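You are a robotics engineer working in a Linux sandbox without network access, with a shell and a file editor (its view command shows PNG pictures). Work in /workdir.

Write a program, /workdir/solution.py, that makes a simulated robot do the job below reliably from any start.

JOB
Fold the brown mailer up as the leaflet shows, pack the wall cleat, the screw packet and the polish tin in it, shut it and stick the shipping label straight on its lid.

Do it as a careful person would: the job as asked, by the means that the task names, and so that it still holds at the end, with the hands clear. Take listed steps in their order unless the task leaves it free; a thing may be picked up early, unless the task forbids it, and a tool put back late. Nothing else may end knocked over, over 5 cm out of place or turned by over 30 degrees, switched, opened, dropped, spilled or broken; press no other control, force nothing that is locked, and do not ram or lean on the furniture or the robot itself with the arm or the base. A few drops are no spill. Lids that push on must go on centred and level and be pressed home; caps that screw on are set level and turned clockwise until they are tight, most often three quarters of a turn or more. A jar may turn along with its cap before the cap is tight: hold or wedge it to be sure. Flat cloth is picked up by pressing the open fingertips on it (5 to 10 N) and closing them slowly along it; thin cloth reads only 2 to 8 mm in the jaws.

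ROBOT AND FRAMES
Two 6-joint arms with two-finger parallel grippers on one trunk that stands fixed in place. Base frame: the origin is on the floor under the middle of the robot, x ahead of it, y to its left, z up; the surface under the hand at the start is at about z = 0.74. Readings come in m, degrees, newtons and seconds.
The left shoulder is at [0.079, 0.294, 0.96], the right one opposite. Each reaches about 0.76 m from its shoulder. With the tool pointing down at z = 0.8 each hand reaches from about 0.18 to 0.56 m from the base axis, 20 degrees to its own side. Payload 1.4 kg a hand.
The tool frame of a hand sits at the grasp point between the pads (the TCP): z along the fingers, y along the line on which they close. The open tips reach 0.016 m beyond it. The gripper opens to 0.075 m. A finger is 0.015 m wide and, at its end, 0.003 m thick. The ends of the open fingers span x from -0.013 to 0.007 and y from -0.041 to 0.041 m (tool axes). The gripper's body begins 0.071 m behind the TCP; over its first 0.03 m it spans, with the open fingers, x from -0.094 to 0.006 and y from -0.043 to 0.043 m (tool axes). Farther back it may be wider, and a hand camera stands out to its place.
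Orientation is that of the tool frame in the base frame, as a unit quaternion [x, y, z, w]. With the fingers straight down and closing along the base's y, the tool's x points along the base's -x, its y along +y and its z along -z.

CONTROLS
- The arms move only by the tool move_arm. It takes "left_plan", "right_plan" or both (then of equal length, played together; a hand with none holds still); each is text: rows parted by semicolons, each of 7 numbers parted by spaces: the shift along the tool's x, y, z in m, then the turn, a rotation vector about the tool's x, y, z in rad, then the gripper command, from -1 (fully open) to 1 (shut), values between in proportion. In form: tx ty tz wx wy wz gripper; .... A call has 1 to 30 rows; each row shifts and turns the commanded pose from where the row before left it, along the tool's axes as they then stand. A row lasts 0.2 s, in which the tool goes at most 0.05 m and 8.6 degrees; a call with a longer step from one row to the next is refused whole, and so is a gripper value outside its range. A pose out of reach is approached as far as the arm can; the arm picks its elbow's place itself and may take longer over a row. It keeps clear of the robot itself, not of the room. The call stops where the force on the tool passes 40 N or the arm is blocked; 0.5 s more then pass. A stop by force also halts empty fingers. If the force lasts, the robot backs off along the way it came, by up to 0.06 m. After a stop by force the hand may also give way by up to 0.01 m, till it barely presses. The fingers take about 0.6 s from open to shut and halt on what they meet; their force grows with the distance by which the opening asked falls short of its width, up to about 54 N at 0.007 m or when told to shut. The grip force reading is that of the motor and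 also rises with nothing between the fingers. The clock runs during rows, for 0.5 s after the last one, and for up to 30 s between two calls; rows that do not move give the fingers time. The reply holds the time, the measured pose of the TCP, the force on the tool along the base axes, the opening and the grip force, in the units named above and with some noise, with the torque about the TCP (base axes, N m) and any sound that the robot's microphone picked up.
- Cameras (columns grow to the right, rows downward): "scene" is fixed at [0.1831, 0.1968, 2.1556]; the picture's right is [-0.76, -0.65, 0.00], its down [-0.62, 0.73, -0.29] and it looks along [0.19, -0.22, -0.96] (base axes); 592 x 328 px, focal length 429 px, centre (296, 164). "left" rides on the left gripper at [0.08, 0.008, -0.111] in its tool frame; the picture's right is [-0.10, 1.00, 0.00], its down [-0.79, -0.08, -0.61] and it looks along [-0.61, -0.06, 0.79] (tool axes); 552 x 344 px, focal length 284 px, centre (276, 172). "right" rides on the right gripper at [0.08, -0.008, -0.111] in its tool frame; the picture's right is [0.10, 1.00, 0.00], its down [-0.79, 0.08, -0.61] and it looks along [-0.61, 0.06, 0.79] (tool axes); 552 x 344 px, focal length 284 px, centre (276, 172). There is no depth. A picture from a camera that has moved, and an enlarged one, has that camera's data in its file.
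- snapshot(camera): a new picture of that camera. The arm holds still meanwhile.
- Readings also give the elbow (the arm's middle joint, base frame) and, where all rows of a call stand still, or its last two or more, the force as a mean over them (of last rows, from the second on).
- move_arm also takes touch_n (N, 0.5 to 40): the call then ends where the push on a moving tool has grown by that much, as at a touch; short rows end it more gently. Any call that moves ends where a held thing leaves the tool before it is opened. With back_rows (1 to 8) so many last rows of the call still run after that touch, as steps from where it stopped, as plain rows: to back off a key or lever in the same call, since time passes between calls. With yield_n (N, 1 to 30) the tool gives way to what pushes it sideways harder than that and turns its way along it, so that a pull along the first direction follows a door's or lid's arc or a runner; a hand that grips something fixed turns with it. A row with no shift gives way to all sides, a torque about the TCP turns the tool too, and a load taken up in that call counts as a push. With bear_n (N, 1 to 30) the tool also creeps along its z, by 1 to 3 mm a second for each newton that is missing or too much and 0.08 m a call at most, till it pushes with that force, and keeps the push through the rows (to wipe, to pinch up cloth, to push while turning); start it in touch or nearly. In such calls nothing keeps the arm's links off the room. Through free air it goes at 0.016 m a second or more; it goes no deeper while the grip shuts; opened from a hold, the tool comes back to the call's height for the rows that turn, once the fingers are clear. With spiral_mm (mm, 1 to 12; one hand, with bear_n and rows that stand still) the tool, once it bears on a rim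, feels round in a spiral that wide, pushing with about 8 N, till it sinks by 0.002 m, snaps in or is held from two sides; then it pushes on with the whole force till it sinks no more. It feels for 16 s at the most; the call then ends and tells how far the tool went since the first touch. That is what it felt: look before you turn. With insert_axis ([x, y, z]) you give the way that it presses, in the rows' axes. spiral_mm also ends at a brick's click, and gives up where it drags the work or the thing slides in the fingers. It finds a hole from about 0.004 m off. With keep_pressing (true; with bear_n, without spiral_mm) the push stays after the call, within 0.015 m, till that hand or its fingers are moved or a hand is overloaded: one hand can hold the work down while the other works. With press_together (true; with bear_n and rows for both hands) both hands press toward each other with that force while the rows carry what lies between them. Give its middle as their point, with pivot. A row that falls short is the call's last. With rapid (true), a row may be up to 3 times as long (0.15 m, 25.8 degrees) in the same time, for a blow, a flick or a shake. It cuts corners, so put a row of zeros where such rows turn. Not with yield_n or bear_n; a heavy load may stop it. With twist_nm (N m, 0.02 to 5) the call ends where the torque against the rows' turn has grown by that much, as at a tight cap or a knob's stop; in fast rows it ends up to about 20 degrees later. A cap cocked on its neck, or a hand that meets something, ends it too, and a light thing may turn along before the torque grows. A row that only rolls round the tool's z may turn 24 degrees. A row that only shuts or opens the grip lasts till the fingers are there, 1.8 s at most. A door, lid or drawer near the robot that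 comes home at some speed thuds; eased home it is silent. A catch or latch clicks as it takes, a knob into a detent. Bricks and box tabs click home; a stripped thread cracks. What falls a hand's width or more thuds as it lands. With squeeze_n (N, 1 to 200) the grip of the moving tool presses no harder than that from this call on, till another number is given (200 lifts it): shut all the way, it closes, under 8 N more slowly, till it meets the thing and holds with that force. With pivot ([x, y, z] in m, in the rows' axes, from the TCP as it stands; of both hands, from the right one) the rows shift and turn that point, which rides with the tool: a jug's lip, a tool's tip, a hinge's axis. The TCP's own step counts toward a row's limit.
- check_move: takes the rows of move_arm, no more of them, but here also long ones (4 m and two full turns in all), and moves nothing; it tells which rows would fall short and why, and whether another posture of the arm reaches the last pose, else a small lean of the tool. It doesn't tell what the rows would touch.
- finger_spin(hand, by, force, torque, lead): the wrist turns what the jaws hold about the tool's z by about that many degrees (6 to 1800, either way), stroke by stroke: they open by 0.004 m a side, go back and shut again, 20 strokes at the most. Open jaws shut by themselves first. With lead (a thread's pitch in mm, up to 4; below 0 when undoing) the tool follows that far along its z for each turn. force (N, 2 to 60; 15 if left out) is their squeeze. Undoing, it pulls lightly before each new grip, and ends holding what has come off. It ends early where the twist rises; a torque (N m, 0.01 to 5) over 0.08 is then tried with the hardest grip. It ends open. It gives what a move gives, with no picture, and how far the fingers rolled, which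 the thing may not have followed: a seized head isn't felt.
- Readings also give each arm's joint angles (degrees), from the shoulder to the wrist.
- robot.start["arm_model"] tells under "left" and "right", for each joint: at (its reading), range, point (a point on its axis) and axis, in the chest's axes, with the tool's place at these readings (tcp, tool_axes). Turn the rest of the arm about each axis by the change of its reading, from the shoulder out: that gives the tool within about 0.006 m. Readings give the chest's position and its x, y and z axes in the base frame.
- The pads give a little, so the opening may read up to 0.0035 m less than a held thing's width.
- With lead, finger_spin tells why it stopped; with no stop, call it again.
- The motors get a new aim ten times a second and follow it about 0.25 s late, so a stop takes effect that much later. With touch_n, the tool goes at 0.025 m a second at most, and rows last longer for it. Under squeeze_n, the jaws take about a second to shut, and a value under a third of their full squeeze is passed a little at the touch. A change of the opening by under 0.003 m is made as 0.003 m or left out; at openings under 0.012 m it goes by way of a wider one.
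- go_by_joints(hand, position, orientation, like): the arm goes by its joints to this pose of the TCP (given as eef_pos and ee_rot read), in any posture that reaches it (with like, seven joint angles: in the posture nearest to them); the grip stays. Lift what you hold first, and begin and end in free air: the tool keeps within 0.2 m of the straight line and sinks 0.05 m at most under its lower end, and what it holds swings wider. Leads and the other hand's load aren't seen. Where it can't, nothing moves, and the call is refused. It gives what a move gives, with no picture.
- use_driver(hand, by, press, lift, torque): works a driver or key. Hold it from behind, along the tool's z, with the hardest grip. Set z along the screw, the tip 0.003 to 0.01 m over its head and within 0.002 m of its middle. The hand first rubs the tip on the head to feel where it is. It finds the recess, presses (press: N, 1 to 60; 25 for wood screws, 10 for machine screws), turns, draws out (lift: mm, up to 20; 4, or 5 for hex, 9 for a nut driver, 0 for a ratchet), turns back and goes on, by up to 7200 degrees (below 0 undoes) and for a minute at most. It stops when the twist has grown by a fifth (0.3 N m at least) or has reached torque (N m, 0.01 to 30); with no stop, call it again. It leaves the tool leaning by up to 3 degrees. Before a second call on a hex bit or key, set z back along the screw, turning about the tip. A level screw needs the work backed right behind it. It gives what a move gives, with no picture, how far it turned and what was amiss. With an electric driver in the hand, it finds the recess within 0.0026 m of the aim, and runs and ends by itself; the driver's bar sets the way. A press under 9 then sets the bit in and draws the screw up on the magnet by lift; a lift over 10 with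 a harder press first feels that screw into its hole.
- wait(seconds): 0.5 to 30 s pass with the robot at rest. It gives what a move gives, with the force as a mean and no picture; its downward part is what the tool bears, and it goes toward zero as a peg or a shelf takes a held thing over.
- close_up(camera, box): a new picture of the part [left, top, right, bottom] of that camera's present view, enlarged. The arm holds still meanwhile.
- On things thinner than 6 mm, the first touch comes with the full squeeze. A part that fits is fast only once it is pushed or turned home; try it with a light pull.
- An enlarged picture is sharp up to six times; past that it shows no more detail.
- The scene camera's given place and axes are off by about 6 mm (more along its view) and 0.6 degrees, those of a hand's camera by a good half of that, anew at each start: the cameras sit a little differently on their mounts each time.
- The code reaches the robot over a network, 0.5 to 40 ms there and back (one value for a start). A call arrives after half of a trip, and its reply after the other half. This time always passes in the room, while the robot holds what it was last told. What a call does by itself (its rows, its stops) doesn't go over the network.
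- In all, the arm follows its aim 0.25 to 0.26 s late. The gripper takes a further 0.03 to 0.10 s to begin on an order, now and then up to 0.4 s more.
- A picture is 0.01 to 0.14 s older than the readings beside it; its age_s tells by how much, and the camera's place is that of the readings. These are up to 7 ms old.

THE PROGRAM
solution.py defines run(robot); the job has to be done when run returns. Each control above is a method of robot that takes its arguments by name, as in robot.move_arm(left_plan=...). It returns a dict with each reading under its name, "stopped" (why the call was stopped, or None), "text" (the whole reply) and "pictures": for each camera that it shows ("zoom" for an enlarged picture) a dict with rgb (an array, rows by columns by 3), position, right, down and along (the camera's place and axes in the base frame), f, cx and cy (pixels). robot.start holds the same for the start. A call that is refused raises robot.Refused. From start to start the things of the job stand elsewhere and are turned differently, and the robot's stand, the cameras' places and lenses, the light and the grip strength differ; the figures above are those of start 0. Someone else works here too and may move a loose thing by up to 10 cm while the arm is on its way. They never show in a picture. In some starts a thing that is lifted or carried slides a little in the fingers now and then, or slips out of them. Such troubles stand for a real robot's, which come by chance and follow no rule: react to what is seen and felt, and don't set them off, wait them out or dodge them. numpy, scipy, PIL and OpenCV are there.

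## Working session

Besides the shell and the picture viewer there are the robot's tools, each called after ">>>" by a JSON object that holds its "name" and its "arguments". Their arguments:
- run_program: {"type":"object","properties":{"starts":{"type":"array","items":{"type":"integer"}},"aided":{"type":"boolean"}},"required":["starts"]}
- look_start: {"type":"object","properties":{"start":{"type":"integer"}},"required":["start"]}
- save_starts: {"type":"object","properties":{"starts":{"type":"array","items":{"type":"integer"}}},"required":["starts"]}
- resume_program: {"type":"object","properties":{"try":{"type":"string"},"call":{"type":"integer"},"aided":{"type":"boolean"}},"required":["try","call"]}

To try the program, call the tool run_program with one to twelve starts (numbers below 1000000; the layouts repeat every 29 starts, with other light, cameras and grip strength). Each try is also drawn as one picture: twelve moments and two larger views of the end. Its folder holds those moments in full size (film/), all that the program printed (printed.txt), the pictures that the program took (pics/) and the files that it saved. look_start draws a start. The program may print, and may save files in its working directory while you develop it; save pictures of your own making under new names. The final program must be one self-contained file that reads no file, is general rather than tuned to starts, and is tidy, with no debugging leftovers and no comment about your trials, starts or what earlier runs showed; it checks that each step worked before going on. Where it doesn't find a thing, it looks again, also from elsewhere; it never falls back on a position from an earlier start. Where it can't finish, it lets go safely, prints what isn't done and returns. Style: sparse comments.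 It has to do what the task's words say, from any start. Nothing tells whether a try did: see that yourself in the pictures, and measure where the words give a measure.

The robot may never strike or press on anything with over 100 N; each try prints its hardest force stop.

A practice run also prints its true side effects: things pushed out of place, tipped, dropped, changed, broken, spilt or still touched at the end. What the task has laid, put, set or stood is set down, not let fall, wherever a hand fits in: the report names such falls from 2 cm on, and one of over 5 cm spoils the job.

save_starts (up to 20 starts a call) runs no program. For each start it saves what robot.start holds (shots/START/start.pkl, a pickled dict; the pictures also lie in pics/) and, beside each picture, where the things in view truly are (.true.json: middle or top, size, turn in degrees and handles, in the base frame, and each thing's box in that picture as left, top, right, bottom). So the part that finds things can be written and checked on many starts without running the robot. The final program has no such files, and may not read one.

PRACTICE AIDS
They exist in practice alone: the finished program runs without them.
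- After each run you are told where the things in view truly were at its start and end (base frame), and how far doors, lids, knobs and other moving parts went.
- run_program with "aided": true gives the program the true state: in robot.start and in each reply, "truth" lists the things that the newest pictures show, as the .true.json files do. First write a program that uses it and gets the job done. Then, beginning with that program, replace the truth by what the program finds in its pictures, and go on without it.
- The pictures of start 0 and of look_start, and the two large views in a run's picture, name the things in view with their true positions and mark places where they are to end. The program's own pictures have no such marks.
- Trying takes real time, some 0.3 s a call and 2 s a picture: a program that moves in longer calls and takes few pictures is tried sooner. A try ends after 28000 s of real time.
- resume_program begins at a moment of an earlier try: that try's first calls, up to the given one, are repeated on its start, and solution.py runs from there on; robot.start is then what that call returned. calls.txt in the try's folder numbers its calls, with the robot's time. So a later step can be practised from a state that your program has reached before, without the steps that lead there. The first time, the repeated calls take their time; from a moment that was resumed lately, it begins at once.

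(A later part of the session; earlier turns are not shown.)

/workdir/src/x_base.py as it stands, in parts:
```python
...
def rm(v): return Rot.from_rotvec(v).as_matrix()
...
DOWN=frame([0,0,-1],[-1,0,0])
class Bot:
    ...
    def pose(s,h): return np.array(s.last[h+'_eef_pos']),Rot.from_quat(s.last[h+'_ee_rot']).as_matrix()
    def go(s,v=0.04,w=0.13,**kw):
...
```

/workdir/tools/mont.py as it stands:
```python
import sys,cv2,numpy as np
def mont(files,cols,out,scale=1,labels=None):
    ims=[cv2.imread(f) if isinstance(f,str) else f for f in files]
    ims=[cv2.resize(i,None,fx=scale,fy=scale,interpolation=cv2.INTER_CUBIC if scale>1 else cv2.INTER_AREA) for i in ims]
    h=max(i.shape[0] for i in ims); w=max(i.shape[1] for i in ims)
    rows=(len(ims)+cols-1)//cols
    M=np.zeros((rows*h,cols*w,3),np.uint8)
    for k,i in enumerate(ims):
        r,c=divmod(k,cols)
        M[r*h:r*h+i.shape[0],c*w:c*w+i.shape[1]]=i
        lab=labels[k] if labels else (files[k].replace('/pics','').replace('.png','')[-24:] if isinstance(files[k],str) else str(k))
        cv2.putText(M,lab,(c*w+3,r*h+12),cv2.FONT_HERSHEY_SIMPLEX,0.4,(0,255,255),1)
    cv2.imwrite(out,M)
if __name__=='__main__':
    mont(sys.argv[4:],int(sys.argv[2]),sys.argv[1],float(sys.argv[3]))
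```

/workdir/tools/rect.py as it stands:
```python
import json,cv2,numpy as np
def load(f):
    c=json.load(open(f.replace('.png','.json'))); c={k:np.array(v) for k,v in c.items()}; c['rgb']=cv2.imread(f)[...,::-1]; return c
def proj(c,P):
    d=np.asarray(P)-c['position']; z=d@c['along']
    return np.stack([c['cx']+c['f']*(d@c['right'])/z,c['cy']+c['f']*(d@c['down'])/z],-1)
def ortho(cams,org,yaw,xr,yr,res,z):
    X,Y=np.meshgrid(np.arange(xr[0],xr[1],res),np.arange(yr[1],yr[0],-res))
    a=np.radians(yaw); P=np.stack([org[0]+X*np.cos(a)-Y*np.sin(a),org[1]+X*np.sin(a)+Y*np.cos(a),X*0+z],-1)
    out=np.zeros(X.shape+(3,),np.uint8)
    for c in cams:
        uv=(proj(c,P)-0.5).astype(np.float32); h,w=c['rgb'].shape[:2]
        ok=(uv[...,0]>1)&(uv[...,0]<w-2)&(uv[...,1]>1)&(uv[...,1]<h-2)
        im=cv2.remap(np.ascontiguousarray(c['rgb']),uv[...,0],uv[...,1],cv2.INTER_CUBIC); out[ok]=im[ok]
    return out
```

View /workdir/v/a.png

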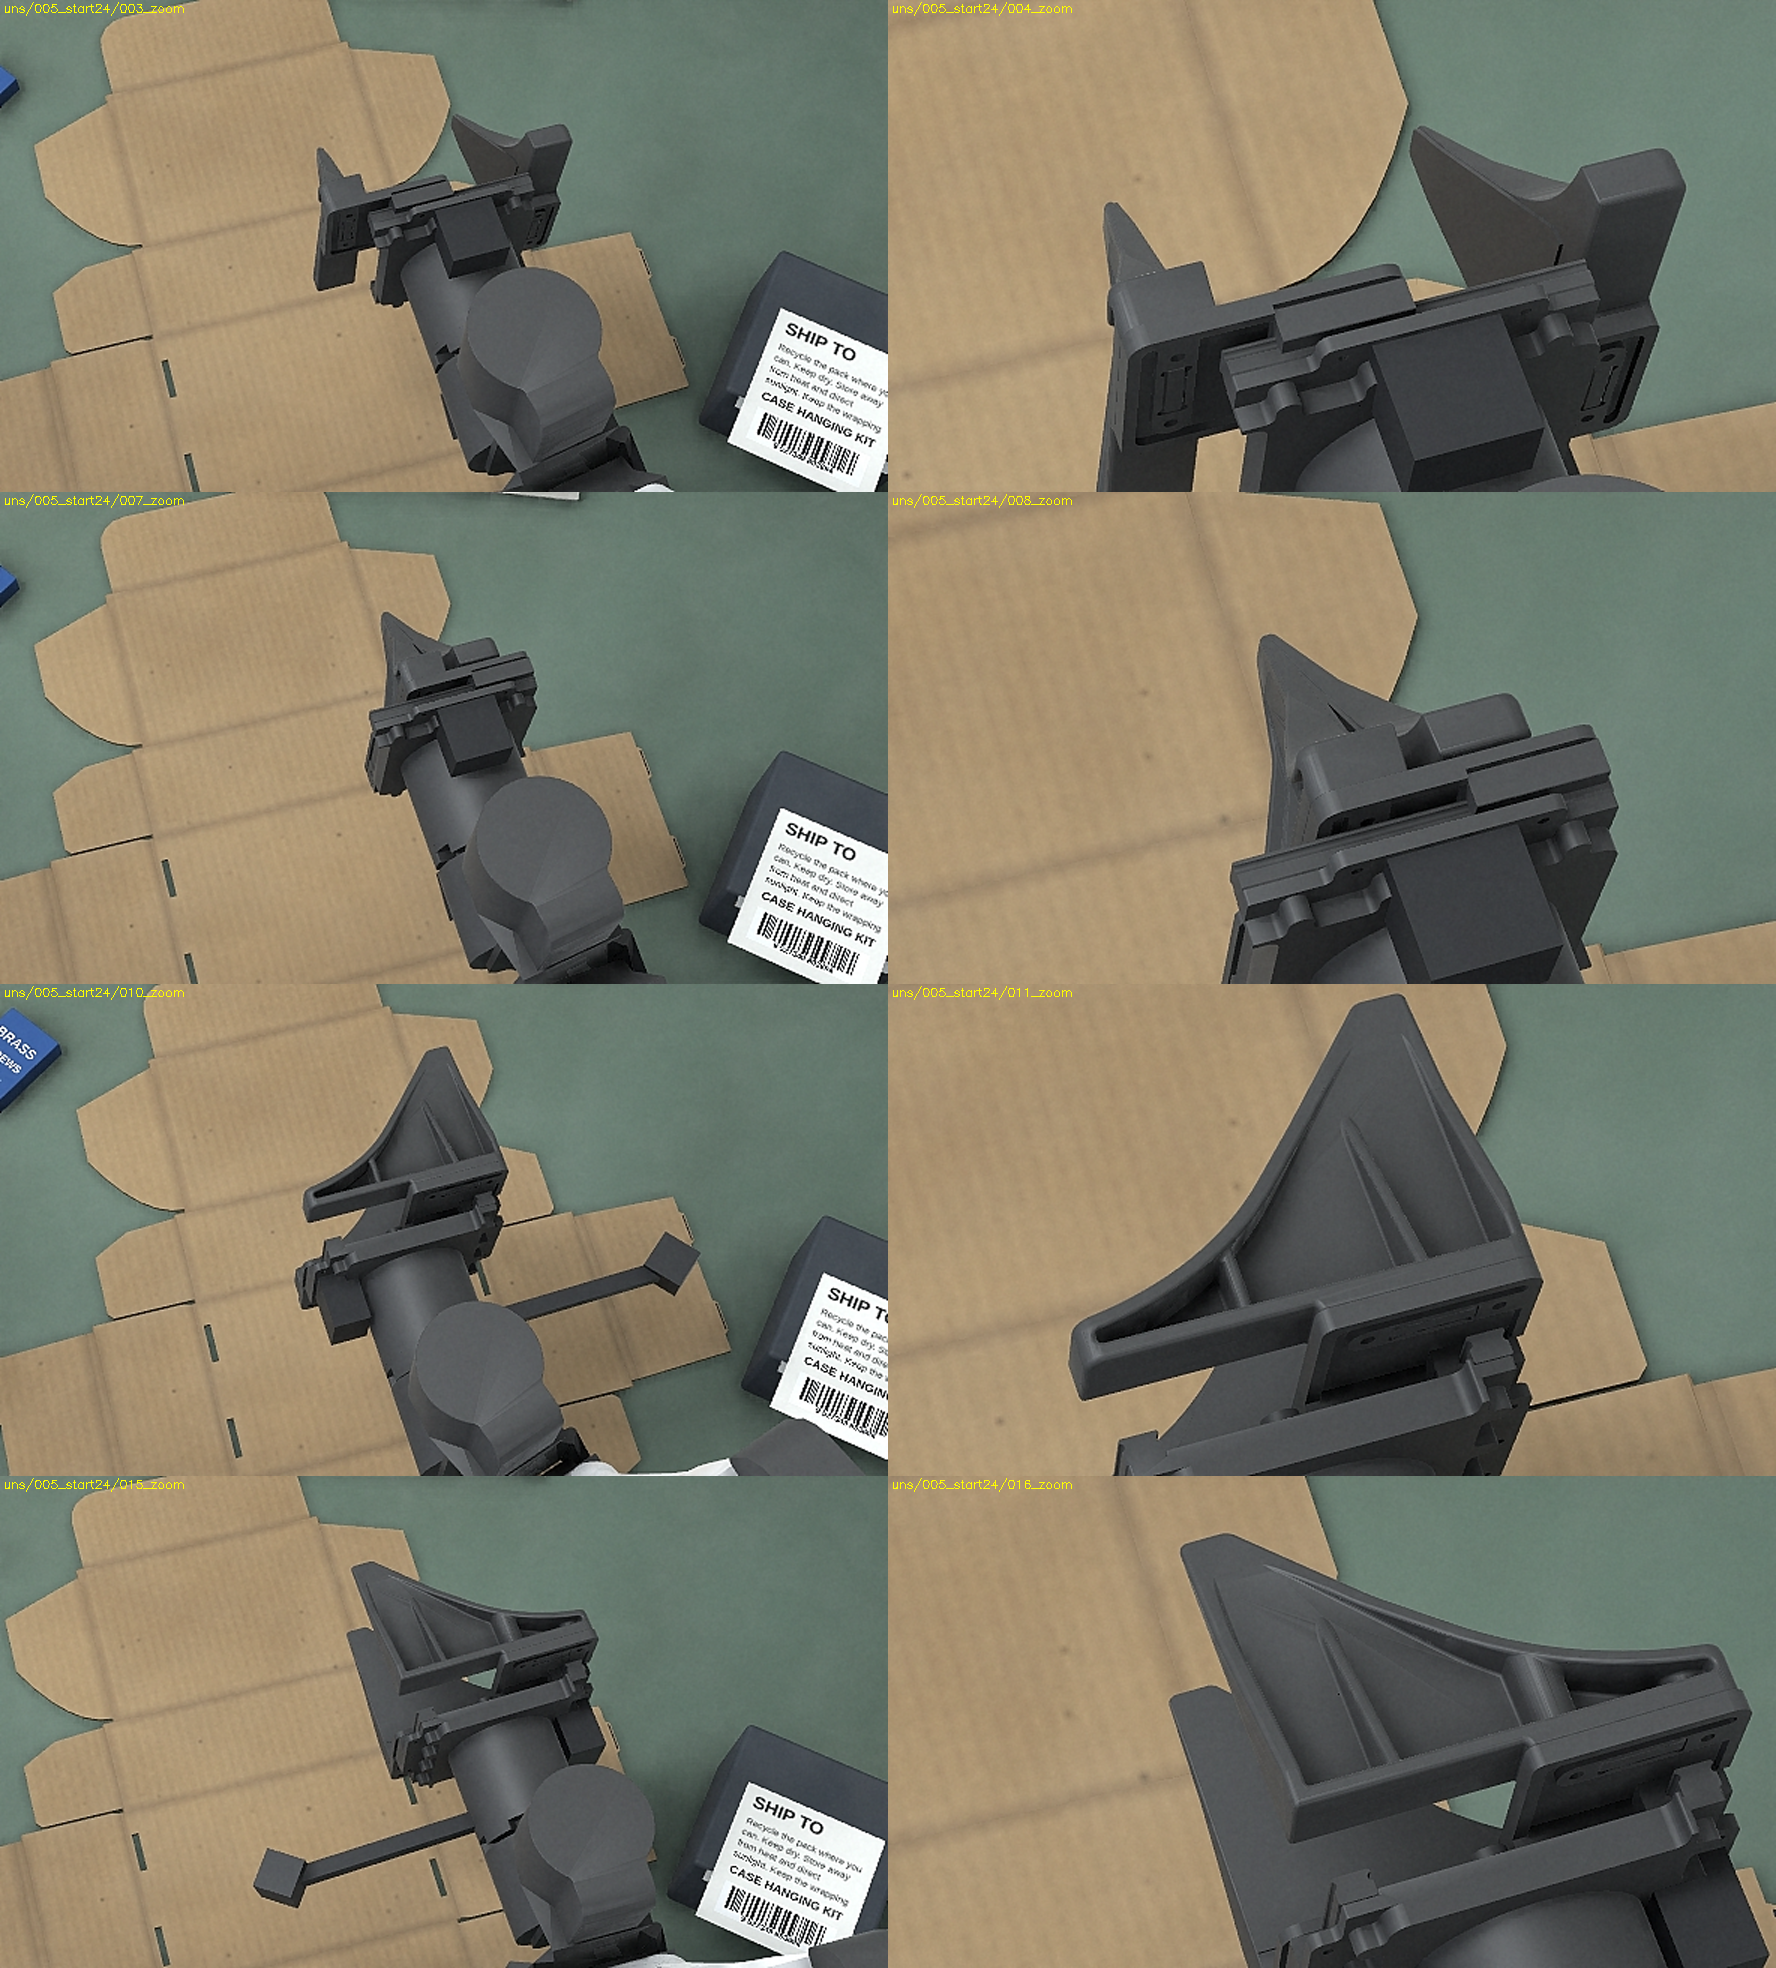

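```bash
cd /workdir && python3 - <<'E'
import sys; sys.path.insert(0,'tools')
from rect import *
import pickle
log=pickle.load(open('runs/005_start24/grip.pkl','rb'))
def plane(k,ax,off,ur,vr,res=0.0004):
    h,(p,R),c,q=log[k]
    U,V=np.meshgrid(np.arange(ur[0],ur[1],res),np.arange(vr[1],vr[0],-res))
    T=np.zeros(U.shape+(3,)); T[...,2]=V; T[...,ax]=U; T[...,1-ax]=off
    uv=(proj(c,p+T@R.T)-0.5).astype(np.float32)
    o=cv2.remap(np.ascontiguousarray(c['rgb']),uv[...,0],uv[...,1],cv2.INTER_CUBIC)
    o=np.clip(o*1.5,0,255).astype(np.uint8)
    for x in np.arange(np.ceil(ur[0]*50)/50,ur[1],0.02):
        u=int((x-ur[0])/res); o[::4,u]=(255,255,0); cv2.putText(o,'%d'%round(x*1000),(u,12),0,0.4,(255,255,0),1)
    for y in np.arange(np.ceil(vr[0]*50)/50,vr[1],0.02):
        v=min(int((vr[1]-y)/res),o.shape[0]-1); o[v,::4]=(255,255,0); cv2.putText(o,'%d'%round(y*1000),(0,v),0,0.4,(255,255,0),1)
    print(k,(c['position']-p)@R)
    return o[...,::-1]
from mont import mont
mont([plane(4,0,0.041,(-0.13,0.11),(-0.24,0.04)),plane(6,0,-0.041,(-0.13,0.11),(-0.24,0.04)),plane(0,1,-0.09,(-0.12,0.12),(-0.24,0.04)),plane(5,0,0.041,(-0.1,0.02),(-0.11,0.03),0.0002),plane(7,0,-0.041,(-0.1,0.02),(-0.11,0.03),0.0002),plane(2,1,-0.05,(-0.12,0.12),(-0.24,0.04))],3,'v/a.png')
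E
```

```text
4 [-0.18841778 -0.74594436 -0.38360914]
6 [ 0.14287163  0.75683075 -0.38796675]
0 [-0.73946308  0.16980644 -0.42032123]
5 [-0.18841778 -0.74594436 -0.38360914]
7 [ 0.14287163  0.75683075 -0.38796675]
2 [-0.75035948  0.16887377 -0.37977106]
```

View /workdir/v/a.png

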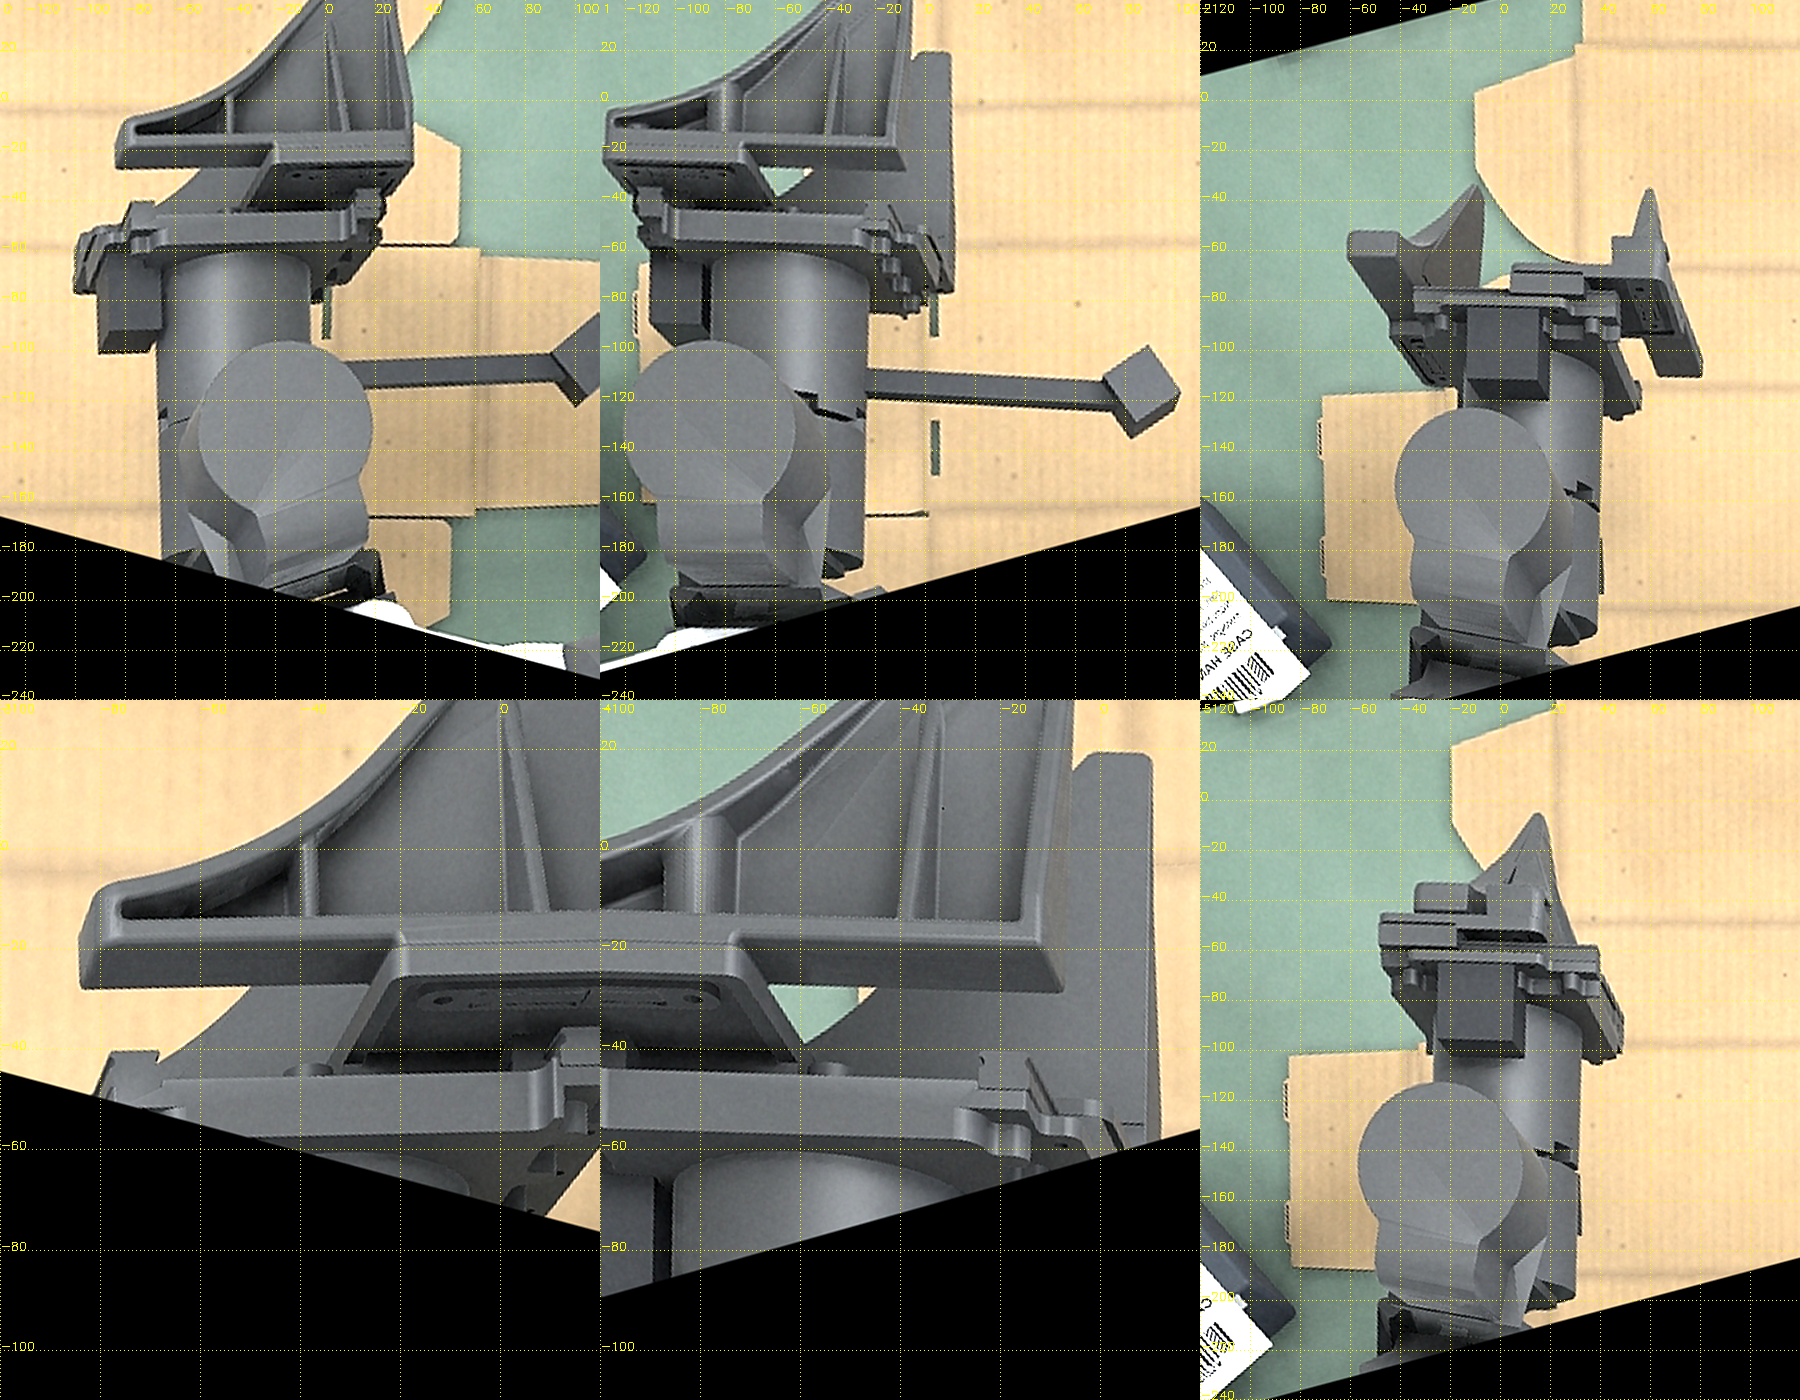

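```bash
cd /workdir && python3 - <<'E'
import sys; sys.path.insert(0,'tools')
from rect import *
import pickle
log=pickle.load(open('runs/005_start24/grip.pkl','rb'))
def plane(k,ax,off,ur,vr,res=0.0004):
    h,(p,R),c,q=log[k]
    U,V=np.meshgrid(np.arange(ur[0],ur[1],res),np.arange(vr[1],vr[0],-res))
    T=np.zeros(U.shape+(3,)); T[...,2]=V; T[...,ax]=U; T[...,1-ax]=off
    uv=(proj(c,p+T@R.T)-0.5).astype(np.float32)
    o=cv2.remap(np.ascontiguousarray(c['rgb']),uv[...,0],uv[...,1],cv2.INTER_CUBIC)
    o=np.clip(o*1.5,0,255).astype(np.uint8)
    for x in np.arange(np.ceil(ur[0]*100)/100,ur[1],0.01):
        u=min(int((x-ur[0])/res),o.shape[1]-1); o[::4,u]=(255,0,0); cv2.putText(o,'%d'%round(x*1000),(u,12),0,0.4,(255,0,0),1)
    for y in np.arange(np.ceil(vr[0]*100)/100,vr[1],0.01):
        v=min(int((vr[1]-y)/res),o.shape[0]-1); o[v,::4]=(255,0,0); cv2.putText(o,'%d'%round(y*1000),(0,v),0,0.4,(255,0,0),1)
    return o[...,::-1]
from mont import mont
mont([plane(5,0,-0.042,(-0.11,0.03),(-0.1,0.03),0.00025),plane(7,0,0.042,(-0.11,0.03),(-0.1,0.03),0.00025),plane(3,1,-0.008,(-0.07,0.07),(-0.1,0.03),0.00025)],3,'v/a.png')
E
```

```text
(no output)
```

View /workdir/v/a.png

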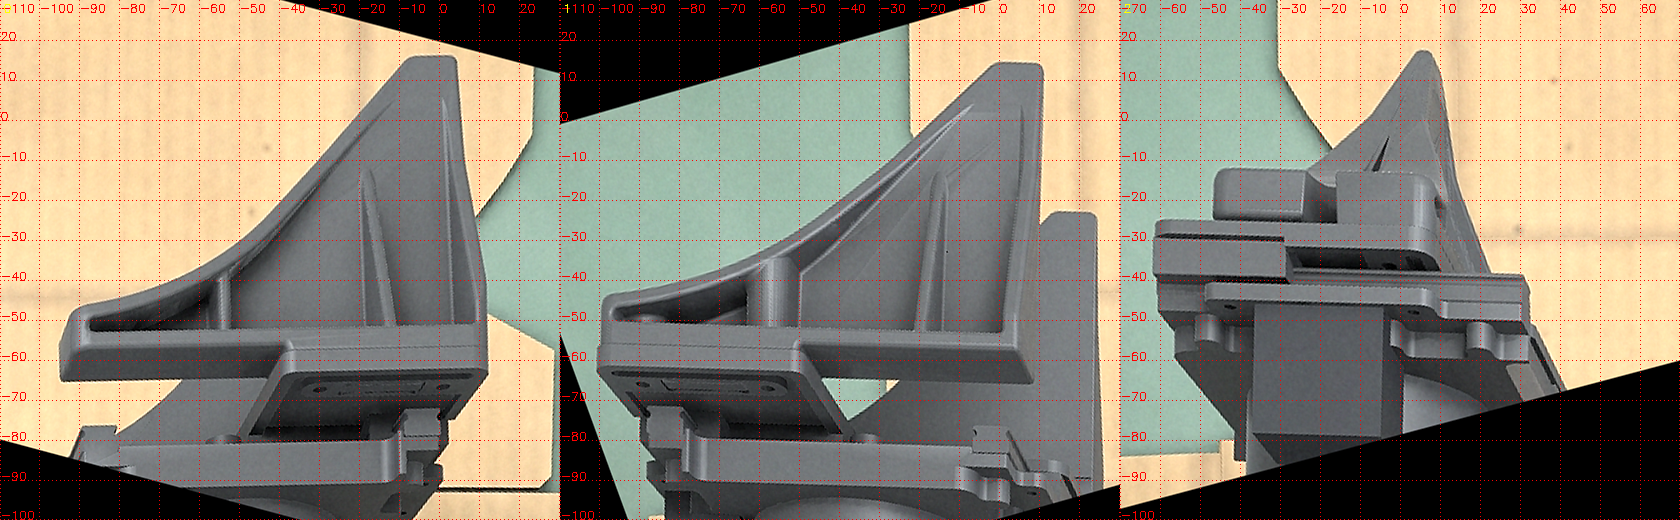

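```bash
cd /workdir && cat > src/x1.py <<'E'
def run(robot):
    b=Bot(robot); log=[]; rng=np.random.default_rng(1)
    m=[t for t in robot.start['truth'] if t['name']=='brown mailer'][0]; c=np.array(m['centre'])
    b.go(left=(np.array([0.3,0.36,0.98]),DOWN),right=(np.array([0.3,-0.33,0.98]),DOWN))
    sc=robot.snapshot(camera='scene')['pictures']['scene']
    for h,sg in (('left',1),('right',-1)):
        for k in range(24):
            p=c+np.array([rng.uniform(-0.06,0.14),sg*rng.uniform(-0.03,0.14),rng.uniform(0.05,0.16)])
            R=rm([0,0,sg*np.radians(rng.uniform(-80,20))])@rm(np.radians([rng.uniform(-25,25),rng.uniform(-35,15),0]))@DOWN
            b.go(**{h:(p,R)})
            if b.last['stopped']: b.cmd={x:b.pose(x) for x in b.cmd}
            b.last=robot.wait(seconds=0.5)
            r=robot.snapshot(camera=h)
            log.append((h,b.cmd[h],{k:v for k,v in b.last.items() if k.startswith(h)},r['pictures'][h]))
        b.go(**{h:(np.array([0.3,sg*0.34,0.98]),DOWN)})
    pickle.dump((m,sc,log),open('cal.pkl','wb'))
E
cat src/x_base.py src/x1.py > solution.py
```

```text
(no output)
```

>>> {"name": "run_program", "arguments": {"starts": [26,16], "aided": true}}

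```text
start 26: the program ran to its end; ended at 141 s after 148 calls; force stops 0; side effects: none; picture: runs/006_start26/film.png
truly, at the start (base frame, m): brown mailer middle [0.359, 0.016, 0.741], turned -86.0 degrees; wall cleat middle [0.365, 0.353, 0.748], turned -171.0 degrees; brown mailer inside top [0.362, 0.017, 0.743], turned -86.0 degrees; screw packet middle [0.623, 0.243, 0.748], turned -5.0 degrees; polish tin middle [0.714, 0.242, 0.748], turned -8.0 degrees; shipping label middle [0.333, -0.376, 0.815], turned -88.0 degrees; brown mailer left inner wall middle [0.345, 0.229, 0.741], turned to 0.0 degrees (shut 90.0, open 0.0); brown mailer left wall top middle [0.348, 0.192, 0.741], turned to 0.0 degrees (shut 90.0, open 0.0); brown mailer right front ear middle [0.268, -0.119, 0.741], turned to -0.0 degrees (shut 90.0, open 0.0); brown mailer front wall middle [0.259, 0.01, 0.741], turned to 0.0 degrees (shut 90.0, open 0.0); brown mailer left outer wall middle [0.35, 0.154, 0.741], turned to 0.0 degrees (shut 90.0, open 0.0); brown mailer right outer wall middle [0.367, -0.121, 0.741], turned to 0.0 degrees (shut 90.0, open 0.0); brown mailer left front ear middle [0.252, 0.139, 0.741], turned to -0.0 degrees (shut 90.0, open 0.0); brown mailer right wall top middle [0.369, -0.159, 0.741], turned to 0.0 degrees (shut 90.0, open 0.0); brown mailer left back ear middle [0.449, 0.152, 0.741], turned to 0.0 degrees (shut 90.0, open 0.0); brown mailer right inner wall middle [0.372, -0.196, 0.741], turned to 0.0 degrees (shut 90.0, open 0.0)
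truly, at the end (base frame, m): brown mailer middle [0.37, 0.036, 0.742], turned -87.0 degrees; wall cleat middle [0.365, 0.353, 0.748], turned -171.0 degrees; brown mailer inside top [0.374, 0.036, 0.743], turned -87.0 degrees; screw packet middle [0.623, 0.243, 0.748], turned -5.0 degrees; polish tin middle [0.714, 0.242, 0.748], turned -8.0 degrees; shipping label middle [0.333, -0.376, 0.815], turned -88.0 degrees; brown mailer front wall middle [0.27, 0.03, 0.742], turned to 0.0 degrees (shut 90.0, open 0.0); brown mailer left outer wall middle [0.362, 0.174, 0.742], turned to 0.0 degrees (shut 90.0, open 0.0); brown mailer left wall top middle [0.36, 0.211, 0.742], turned to 0.0 degrees (shut 90.0, open 0.0); brown mailer back wall middle [0.47, 0.041, 0.742], turned to -0.0 degrees (shut 90.0, open 0.0); label feeder middle [0.366, -0.375, 0.777], turned -88.0 degrees; brown mailer left back ear middle [0.461, 0.17, 0.742], turned to 0.0 degrees (shut 90.0, open 0.0); brown mailer left inner wall middle [0.358, 0.249, 0.742], turned to 0.0 degrees (shut 90.0, open 0.0); brown mailer right front ear middle [0.278, -0.099, 0.742], turned to 0.1 degrees (shut 90.0, open 0.0); brown mailer right outer wall middle [0.377, -0.102, 0.742], turned to -0.0 degrees (shut 90.0, open 0.0); brown mailer right wall top middle [0.379, -0.14, 0.742], turned to 0.5 degrees (shut 90.0, open 0.0)
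truly, parts that move: brown mailer left inner wall turns from 90 (shut) to 0 (open) degrees: 0 at the start, 0 to 0 on the way, 0 at the end; brown mailer left wall top turns from 90 (shut) to 0 (open) degrees: 0 at the start, 0 to 0 on the way, 0 at the end; brown mailer right front ear turns from 90 (shut) to 0 (open) degrees: -0 at the start, -0 to 0.1 on the way, 0.1 at the end; brown mailer front wall turns from 90 (shut) to 0 (open) degrees: 0 at the start, 0 to 0 on the way, 0 at the end; brown mailer left outer wall turns from 90 (shut) to 0 (open) degrees: 0 at the start, 0 to 0 on the way, 0 at the end; brown mailer right outer wall turns from 90 (shut) to 0 (open) degrees: 0 at the start, 0 to 0 on the way, -0 at the end; brown mailer left front ear turns from 90 (shut) to 0 (open) degrees: -0 at the start, -0 to -0 on the way, -0 at the end; brown mailer right wall top turns from 90 (shut) to 0 (open) degrees: 0 at the start, 0 to 0.5 on the way, 0.5 at the end

start 16: the program ran to its end; ended at 141 s after 148 calls; force stops 0; side effects: none; picture: runs/006_start16/film.png
truly, at the start (base frame, m): brown mailer middle [0.359, -0.008, 0.741], turned -86.0 degrees; wall cleat middle [0.361, 0.336, 0.748], turned 73.0 degrees; brown mailer inside top [0.363, -0.008, 0.743], turned -86.0 degrees; screw packet middle [0.631, 0.23, 0.748], turned -30.0 degrees; polish tin middle [0.496, 0.379, 0.748], turned -11.0 degrees; shipping label middle [0.49, -0.328, 0.815], turned -81.0 degrees; brown mailer left inner wall middle [0.345, 0.204, 0.741], turned to 0.0 degrees (shut 90.0, open 0.0); brown mailer left wall top middle [0.347, 0.167, 0.741], turned to 0.0 degrees (shut 90.0, open 0.0); brown mailer left outer wall middle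 [0.35, 0.129, 0.741], turned to 0.0 degrees (shut 90.0, open 0.0); brown mailer left front ear middle [0.252, 0.114, 0.741], turned to -0.0 degrees (shut 90.0, open 0.0); brown mailer left back ear middle [0.449, 0.128, 0.741], turned to 0.0 degrees (shut 90.0, open 0.0); brown mailer right inner wall middle [0.373, -0.221, 0.741], turned to 0.0 degrees (shut 90.0, open 0.0); label feeder middle [0.522, -0.323, 0.777], turned -81.0 degrees; brown mailer left lid wing middle [0.55, 0.123, 0.741], turned to 0.0 degrees (shut 90.0, open 0.0); brown mailer front wall middle [0.26, -0.015, 0.741], turned to 0.0 degrees (shut 90.0, open 0.0); brown mailer right wall top middle [0.371, -0.184, 0.741], turned to 0.0 degrees (shut 90.0, open 0.0)
truly, at the end (base frame, m): brown mailer middle [0.359, -0.008, 0.741], turned -86.0 degrees; wall cleat middle [0.361, 0.336, 0.748], turned 73.0 degrees; brown mailer inside top [0.363, -0.008, 0.743], turned -86.0 degrees; screw packet middle [0.631, 0.23, 0.748], turned -30.0 degrees; polish tin middle [0.496, 0.379, 0.748], turned -11.0 degrees; shipping label middle [0.49, -0.328, 0.815], turned -81.0 degrees; brown mailer left outer wall middle [0.35, 0.129, 0.741], turned to 0.0 degrees (shut 90.0, open 0.0); brown mailer front wall middle [0.26, -0.015, 0.741], turned to 0.0 degrees (shut 90.0, open 0.0); brown mailer left front ear middle [0.252, 0.114, 0.741], turned to -0.0 degrees (shut 90.0, open 0.0); brown mailer left wall top middle [0.347, 0.167, 0.741], turned to 0.0 degrees (shut 90.0, open 0.0); brown mailer back wall middle [0.459, -0.002, 0.741], turned to -0.0 degrees (shut 90.0, open 0.0); brown mailer left back ear middle [0.449, 0.128, 0.741], turned to 0.0 degrees (shut 90.0, open 0.0); brown mailer left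 inner wall middle [0.345, 0.204, 0.741], turned to 0.0 degrees (shut 90.0, open 0.0); brown mailer right front ear middle [0.269, -0.144, 0.741], turned to -0.0 degrees (shut 90.0, open 0.0); brown mailer right outer wall middle [0.368, -0.146, 0.741], turned to 0.0 degrees (shut 90.0, open 0.0); brown mailer right back ear middle [0.466, -0.131, 0.741], turned to 0.0 degrees (shut 90.0, open 0.0)
truly, parts that move: brown mailer left inner wall turns from 90 (shut) to 0 (open) degrees: 0 at the start, 0 to 0 on the way, 0 at the end; brown mailer left wall top turns from 90 (shut) to 0 (open) degrees: 0 at the start, 0 to 0 on the way, 0 at the end; brown mailer left outer wall turns from 90 (shut) to 0 (open) degrees: 0 at the start, 0 to 0 on the way, 0 at the end; brown mailer left front ear turns from 90 (shut) to 0 (open) degrees: -0 at the start, -0 to -0 on the way, -0 at the end; brown mailer left back ear turns from 90 (shut) to 0 (open) degrees: 0 at the start, 0 to 0 on the way, 0 at the end; brown mailer right inner wall turns from 90 (shut) to 0 (open) degrees: 0 at the start, 0 to 0 on the way, 0 at the end; brown mailer left lid wing turns from 90 (shut) to 0 (open) degrees: 0 at the start, 0 to 0 on the way, 0 at the end; brown mailer front wall turns from 90 (shut) to 0 (open) degrees: 0 at the start, 0 to 0 on the way, 0 at the end
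```

```bash
cd /workdir; ls runs
```

```text
003_start1
004_start1
005_start24
006_start16
006_start26
```

```bash
cd /workdir && cat > tools/fit0.py <<'E'
import numpy as np, cv2
from scipy.spatial.transform import Rotation as Rot
from scipy.ndimage import map_coordinates
def rm(v): return Rot.from_rotvec(v).as_matrix()
def rv(R): return Rot.from_matrix(R).as_rotvec()
half=[(10.5,-134.3),(100.5,-134.3),(100.5,-132.5),(137,-130.3),(161.5,-117),(161.5,-72.5),None,(161.5,-66.8),(173,-66.8),None,(173,-62.6),(246.4,-60),(246.4,-48),None,(249.4,-46),(249.4,-24),None,(246.4,-21),(246.4,21),None,(249.4,24),(249.4,46),None,(246.4,48),(246.4,60),(173,62.6),None,(173,66.8),(161.5,66.8),None,(161.5,72.5),(161.5,117),(137,130.5),(104,132.7),None,(103,139.8),(112,143.5),(121,149.8),(130,158.5),(138,168.5),(145,179.5),(152,191.5),(152,234.8),(92.6,255.5),None,(87.5,264),(87.5,303),(85.8,311.5),(81,318.8),(74,323.7),(65.5,325.4),(0,325.4)]
def outline(step=4.):
    P=[];N=[]
    for a,b in zip(half[:-1],half[1:]):
        if a is None or b is None: continue
        a=np.array(a);b=np.array(b);L=np.linalg.norm(b-a)
        if L<3: continue
        n=max(1,int(L/step)); d=(b-a)/L
        for t in (np.arange(n)+.5)/n:
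            for s in (1,-1):
                P.append([s*(a+t*(b-a))[0],(a+t*(b-a))[1],0]); N.append([s*d[1],-d[0],0])
    return np.array(P)/1000,np.array(N)
OP,ON=outline()
def project(Rc,pc,c,P):
    d=(P-pc)@Rc
    z=np.maximum(d[...,2],1e-3)
    return np.stack([c['cx']+c['f']*d[...,0]/z,c['cy']+c['f']*d[...,1]/z],-1)
def camR(c):
    U,_,V=np.linalg.svd(np.c_[c['right'],c['down'],c['along']]); return U@V
def cardness(rgb):
    f=cv2.GaussianBlur(rgb.astype(np.float32),(0,0),0.7)
    return (f[...,0]-f[...,1])/(f.sum(2)/3+10), f.mean(2)
def pnp(c,Rc,pc,spans=(30,20,12,6,4,3,3)):
    "camera pose in the blank frame (z=0 on the table)"
    cn,br=cardness(c['rgb']); H,W=cn.shape
    dark=cv2.dilate((br<0.45*np.percentile(br,70)).astype(np.uint8),np.ones((5,5),np.uint8))
    for sp in spans:
        P=OP.copy(); P[:,2]=np.where(((pc-P)*ON).sum(1)>0,0.0,0.003)
        uv=project(Rc,pc,c,P); T=np.cross([0,0,1],ON)
        t=project(Rc,pc,c,P+T*1e-3)-uv; n=np.stack([t[:,1],-t[:,0]],1); n/=np.linalg.norm(n,axis=1)[:,None]+1e-12
        n*=np.sign(((project(Rc,pc,c,P+ON*1e-3)-uv)*n).sum(1))[:,None]
        s=np.arange(-sp-2,sp+2.01,0.5); S=uv[:,None]+s[None,:,None]*n[:,None]-0.5
        pr=map_coordinates(cn,[S[...,1],S[...,0]],order=1,cval=np.nan)
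        dk=map_coordinates(dark,[S[...,1],S[...,0]],order=0,cval=1)
        g=np.nan_to_num(pr[:,:-4]-pr[:,4:])*(dk[:,:-4]+dk[:,4:]==0); k=np.clip(g.argmax(1),2,g.shape[1]-3); i=np.arange(len(P))
        win=np.stack([g[i,k+j] for j in range(-2,3)],1).clip(0)**2
        off=s[2:-2][k]+0.5*(win@np.arange(-2,3))/(win.sum(1)+1e-9)
        ok=(g[i,k]>0.1)&(((P-pc)@Rc)[:,2]>0.02)
        tgt=(uv*n).sum(1)+off
        for it in range(5):
            r=(project(Rc,pc,c,P)*n).sum(1)-tgt
            J=np.stack([((project(Rc@rm(e[:3]),pc+e[3:],c,P)*n).sum(1)-tgt-r)/1e-5 for e in np.eye(6)*1e-5],1)
            w=ok/(1+(r/(0.15*sp))**2)
            Hs=J.T@(J*w[:,None])+np.diag([1e2]*3+[1e4]*3)*sp
            d=-np.linalg.solve(Hs,J.T@(w*r)); Rc=Rc@rm(d[:3]); pc=pc+d[3:]
    good=ok&(np.abs(r)<1)
    return Rc,pc,good.sum(),np.sqrt(np.mean(r[good]**2)),np.linalg.inv(Hs),project(Rc,pc,c,P),good
E
cat > tools/cal1.py <<'E'
import sys; sys.path.insert(0,'tools')
from fit0 import *
from mont import mont
import pickle
np.set_printoptions(precision=1,suppress=True,linewidth=200)
m,sc,log=pickle.load(open(sys.argv[1]+'/cal.pkl','rb'))
Rb=rm([0,0,np.radians(float(sys.argv[2]))]); pb=np.array([float(sys.argv[3]),float(sys.argv[4]),0.74])
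ims=[];out=[]
for h,cmd,rd,c in log:
    Rc,pc=Rb.T@camR(c),Rb.T@(c['position']-pb)
    R2,p2,n,rms,C,uv,good=pnp(c,Rc,pc)
    p=np.array(rd[h+'_eef_pos']); R=Rot.from_quat(rd[h+'_ee_rot']).as_matrix()
    D=Rb@R2@camR(c).T; ptrue=Rb@p2+pb+D@(p-c['position'])
    out.append((h,np.array(rd[h+'_joint angles']),p,R,ptrue,D@R,n,np.sqrt(np.diag(C)[3:].sum()),cmd))
    print(h[0],n,'%.2f'%rms,'sd',np.sqrt(np.diag(C)[3:])*1000*0.5,'dp',(ptrue-p)*1000,'dR(tool)',np.degrees(R.T@rv(D)),'track',(p-cmd[0])*1000,np.degrees(rv(cmd[1].T@R)))
    im=c['rgb'][...,::-1].copy()
    for q,g in zip(uv,good):
        if abs(q).max()<2000: cv2.circle(im,(int(q[0]),int(q[1])),1,(0,255,0) if g else (0,0,255),-1)
    ims.append(im)
pickle.dump(out,open(sys.argv[1]+'/calfit.pkl','wb'))
mont(ims[::4],3,'v/a.png')
E
python3 tools/cal1.py runs/006_start16 -86.2 0.359 -0.008
```

```text
l 171 0.33 sd [0.3 0.2 0.3] dp [0.  6.2 0.7] dR(tool) [-0.4  2.3 -0.8] track [-0.2 -0.5  1.3] [0.4 0.5 0.6]
l 130 0.25 sd [0.7 0.9 0.4] dp [ 5.3 10.5 -3.1] dR(tool) [ 3.   0.6 -0.2] track [ 0.5 -1.8  1.2] [-0.  -0.8 -0.8]
l 167 0.25 sd [0.2 0.2 0.4] dp [ 2.3  6.7 -0.4] dR(tool) [ 1.3  1.5 -1.5] track [ 0.2  2.8 -1.7] [-0.6  0.7  0.2]
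l 88 0.28 sd [1.2 0.4 0.4] dp [5.  5.1 0.1] dR(tool) [ 1.3  1.6 -1. ] track [ 2.9  1.5 -3.4] [ 1.  -3.  -0.1]
l 96 0.27 sd [1.2 0.3 0.4] dp [4.3 4.7 0.5] dR(tool) [ 1.2  1.6 -1. ] track [-140.3  -70.2   18.2] [-14.6  -2.8  -2.9]
l 137 0.25 sd [0.5 0.2 0.3] dp [ 8.2  8.9 -1.1] dR(tool) [-1.4  2.1 -0.9] track [-142.6  -68.6  -15.6] [ -7.3 -11.9  -1.7]
l 120 0.20 sd [1.1 0.2 1.3] dp [ 8.6 11.8 -2.4] dR(tool) [-0.1  2.3 -0.6] track [-96.  -96.5 -13.2] [ -8.4   5.7 -35.4]
l 177 0.25 sd [0.6 0.2 0.2] dp [ 3.6  9.1 -2.1] dR(tool) [-1.4  1.9 -0.3] track [-97.2 -32.7   9.4] [ -9.1  -8.4 -33.9]
l 186 0.22 sd [0.6 0.2 0.4] dp [ 3.7 12.3 -4.4] dR(tool) [-2.6  0.5 -0.2] track [-132.   -95.8   -9.5] [ -2.4 -20.7 -29.3]
l 191 0.27 sd [0.6 0.4 0.4] dp [ 6.1 10.5 -2.2] dR(tool) [-2.6  0.3 -0.6] track [-82.6 -51.2 -10. ] [ -0.3   0.5 -33.3]
l 225 0.25 sd [0.6 0.4 0.3] dp [ 6.  10.8 -3.2] dR(tool) [-2.6  0.8 -0. ] track [-75.1 -38.5  -5.5] [ -9.2  -1.6 -32.9]
l 192 0.19 sd [1.  0.3 0.4] dp [ 4.4 12.6 -7. ] dR(tool) [-2.8 -0.5  0.6] track [-126.4  -62.9  -24.8] [ -1.  -19.4 -25.8]
l 168 0.28 sd [0.4 0.3 0.3] dp [ 4.3  6.1 -1.4] dR(tool) [ 1.3  1.8 -0.3] track [-125.4    6.4    4.9] [ -4.2  -0.6 -32.8]
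l 192 0.20 sd [0.6 0.6 0.5] dp [ 3.1  9.2 -4.4] dR(tool) [0.3 2.3 0.8] track [-165.2   -6.7   -6.2] [-19.6  -0.9 -25. ]
l 204 0.28 sd [0.4 0.4 0.3] dp [ 2.8  8.4 -5.1] dR(tool) [ 0.4  2.4 -0.1] track [-95.6   9.9   8.2] [-18.8 -10.9 -25.3]
l 130 0.29 sd [0.5 0.8 0.7] dp [ 2.5  8.2 -2.9] dR(tool) [ 0.7  2.3 -0.9] track [-93.5  -3.7   3.3] [-18.2 -10.  -26.1]
l 95 0.19 sd [2.  0.8 0.7] dp [ 5.4 14.7 -2.3] dR(tool) [-2.1  0.9  0.2] track [-108.8  -77.4  -24.3] [ -4.7  -6.9 -28.3]
l 192 0.23 sd [0.7 0.4 0.5] dp [ 1.8  8.3 -5. ] dR(tool) [-0.   2.4  0.5] track [-138.7   -1.9   -2.3] [-17.9  -8.  -23.2]
l 140 0.35 sd [0.4 0.2 0.3] dp [ 4.   8.4 -0.7] dR(tool) [ 1.3  1.7 -1. ] track [-97.8  14.7  13.2] [ -8.9 -12.1 -27.1]
l 172 0.21 sd [0.7 0.2 0.2] dp [ 2.6 10.9 -4.2] dR(tool) [-0.8  2.4  0.5] track [-86.  -10.1   1.1] [-10.1  -6.1 -26.9]
l 200 0.22 sd [0.7 0.4 0.3] dp [ 1.4  9.1 -3.3] dR(tool) [-0.6  2.3  0.2] track [-146.   -32.4  -12.5] [-13.9 -10.9 -25. ]
l 96 0.20 sd [1.4 0.5 1. ] dp [ 7.4 12.3 -5.2] dR(tool) [-1.3  2.2 -0.4] track [-69.7 -64.9 -16.2] [ -9.5 -14.5 -24.8]
l 166 0.33 sd [0.4 0.3 0.4] dp [3.2 7.  1. ] dR(tool) [-0.8  1.9 -0.8] track [-151.4    6.5   -1.1] [  7.   -9.3 -27.5]
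l 160 0.23 sd [1.  0.7 0.3] dp [ 3.3 11.2 -5.9] dR(tool) [-0.7  2.2  0.3] track [-109.8  -18.4   -1.7] [-14.9 -16.5 -20.2]
r 181 0.26 sd [0.5 0.2 0.3] dp [-5.6  7.2  6.7] dR(tool) [-0.4 -1.7  1.6] track [-3.8 -1.  -1.2] [-0.2  0.9 -0.5]
r 125 0.27 sd [0.5 0.2 0.3] dp [-2.4  7.9  2.1] dR(tool) [-0.6 -1.7  2.2] track [-22.  -13.8   1.3] [-6.2 -8.  -1.1]
r 52 0.24 sd [0.6 0.7 1.2] dp [-0.8  6.5  2.2] dR(tool) [-0.6 -2.1  1.5] track [-25.7 -27.5 -23.2] [-4.  -7.2 -4.1]
r 82 0.33 sd [0.7 0.4 1.2] dp [-5.4  6.2 -0.5] dR(tool) [ 0.9 -2.5  1.6] track [-23.5 -19.8 -15.7] [ 2.4 -9.1 -1.4]
r 238 0.22 sd [0.2 0.2 0.2] dp [-4.3  1.8  5.8] dR(tool) [ 1.  -1.5  0.9] track [-25.3 -30.3 -31.5] [ 0.6 -7.8 -3.8]
r 174 0.18 sd [0.3 0.4 0.2] dp [-4.2  0.2  6.6] dR(tool) [ 0.8 -1.5  0.6] track [-19.2 -22.8 -18.3] [-1.7 -6.9 -6.2]
r 135 0.25 sd [0.6 0.2 0.3] dp [-3.6  8.8  2.8] dR(tool) [-0.8 -1.3  2.4] track [-21.5 -17.5  -6. ] [-7.2 -6.6  2. ]
r 180 0.28 sd [0.6 0.3 0.4] dp [-4.   3.3  4.2] dR(tool) [ 0.2 -1.8  0.7] track [-31.8 -22.1   1.9] [-2.  -8.3 -4.8]
r 90 0.19 sd [0.6 0.4 0.3] dp [-6.   4.6  5.9] dR(tool) [ 0.6 -1.6  1.7] track [-19.6 -20.3 -23.6] [-0.8 -8.6 -1.6]
r 117 0.21 sd [0.7 0.3 0.4] dp [-3.6  2.8  4.2] dR(tool) [ 0.9 -1.5  1.2] track [-31.7 -34.5 -23.8] [ 1.8 -6.2 -4.6]
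r 175 0.19 sd [0.3 0.3 0.4] dp [-4.8  0.1  5.6] dR(tool) [ 1.1 -1.   0.6] track [-23.5 -21.2  -7. ] [ 1.8 -7.7 -5.7]
r 175 0.30 sd [0.2 0.3 0.3] dp [-3.1  6.   6.1] dR(tool) [-0.3 -2.   1.2] track [-20.3 -27.7 -34.1] [-5.3 -7.6 -3.4]
r 99 0.30 sd [0.4 0.3 0.6] dp [-1.9  6.7  1.4] dR(tool) [ 0.1 -2.1  2.5] track [-20.7 -77.1 -27.1] [ -5.1 -13.7   7.4]
r 157 0.26 sd [0.3 0.4 0.3] dp [-6.9  8.5  5.2] dR(tool) [-0.6 -1.7  1.6] track [-30.2 -41.  -11.5] [-6.3  3.3 -0.5]
r 78 0.31 sd [0.8 0.7 0.6] dp [-0.5  3.6  0.3] dR(tool) [ 0.2 -2.8  2.1] track [-19.3 -65.7  -3.6] [ 1.5 -2.1  2. ]
r 129 0.18 sd [0.5 0.6 0.9] dp [-4.3  2.9  7. ] dR(tool) [-0.5 -1.8  0.7] track [-27.6 -50.  -18.9] [-4.1  1.1  2.3]
r 135 0.23 sd [0.5 0.4 0.3] dp [-5.8  7.   5.6] dR(tool) [-0.3 -1.8  1.8] track [-21.1 -45.4  -5.9] [-5.9 -2.4  2.3]
r 174 0.26 sd [0.8 0.4 0.3] dp [-7.4  6.3  6.4] dR(tool) [-0.3 -1.7  1.1] track [-26.1 -55.5  -3.6] [-4.8 -1.1  2.3]
r 147 0.18 sd [0.4 0.8 0.5] dp [-7.9  5.8  6.3] dR(tool) [ 0.3 -1.8  1.5] track [-26.1 -45.7 -13. ] [-4.6 -2.9  3.8]
r 165 0.26 sd [1.1 0.5 0.7] dp [-5.1  8.3  5.3] dR(tool) [-1.  -1.4  2.1] track [-23.2 -48.2  -9.1] [-6.1  1.6  2.6]
r 132 0.19 sd [0.7 0.2 0.2] dp [-2.3  4.6  6.9] dR(tool) [-0.9 -1.7  1.3] track [-21.1 -45.3  -1.1] [-5.5  1.6  2.3]
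r 171 0.23 sd [0.4 0.4 0.3] dp [-5.6  8.3  5.6] dR(tool) [-1.  -1.5  1.9] track [-21.  -47.3  -6. ] [-6.2  1.2  2.7]
r 156 0.14 sd [0.3 0.2 0.3] dp [-5.3 -0.1  5.7] dR(tool) [ 1.2 -0.7  0.5] track [-22.1 -43.6 -10.2] [-1.7 -5.9  1.3]
r 80 0.20 sd [0.8 0.5 0.5] dp [-1.2  4.1  4.1] dR(tool) [ 0.2 -2.4  0.6] track [-22.5 -44.2 -11.4] [-5.7  0.3 -2.4]
```

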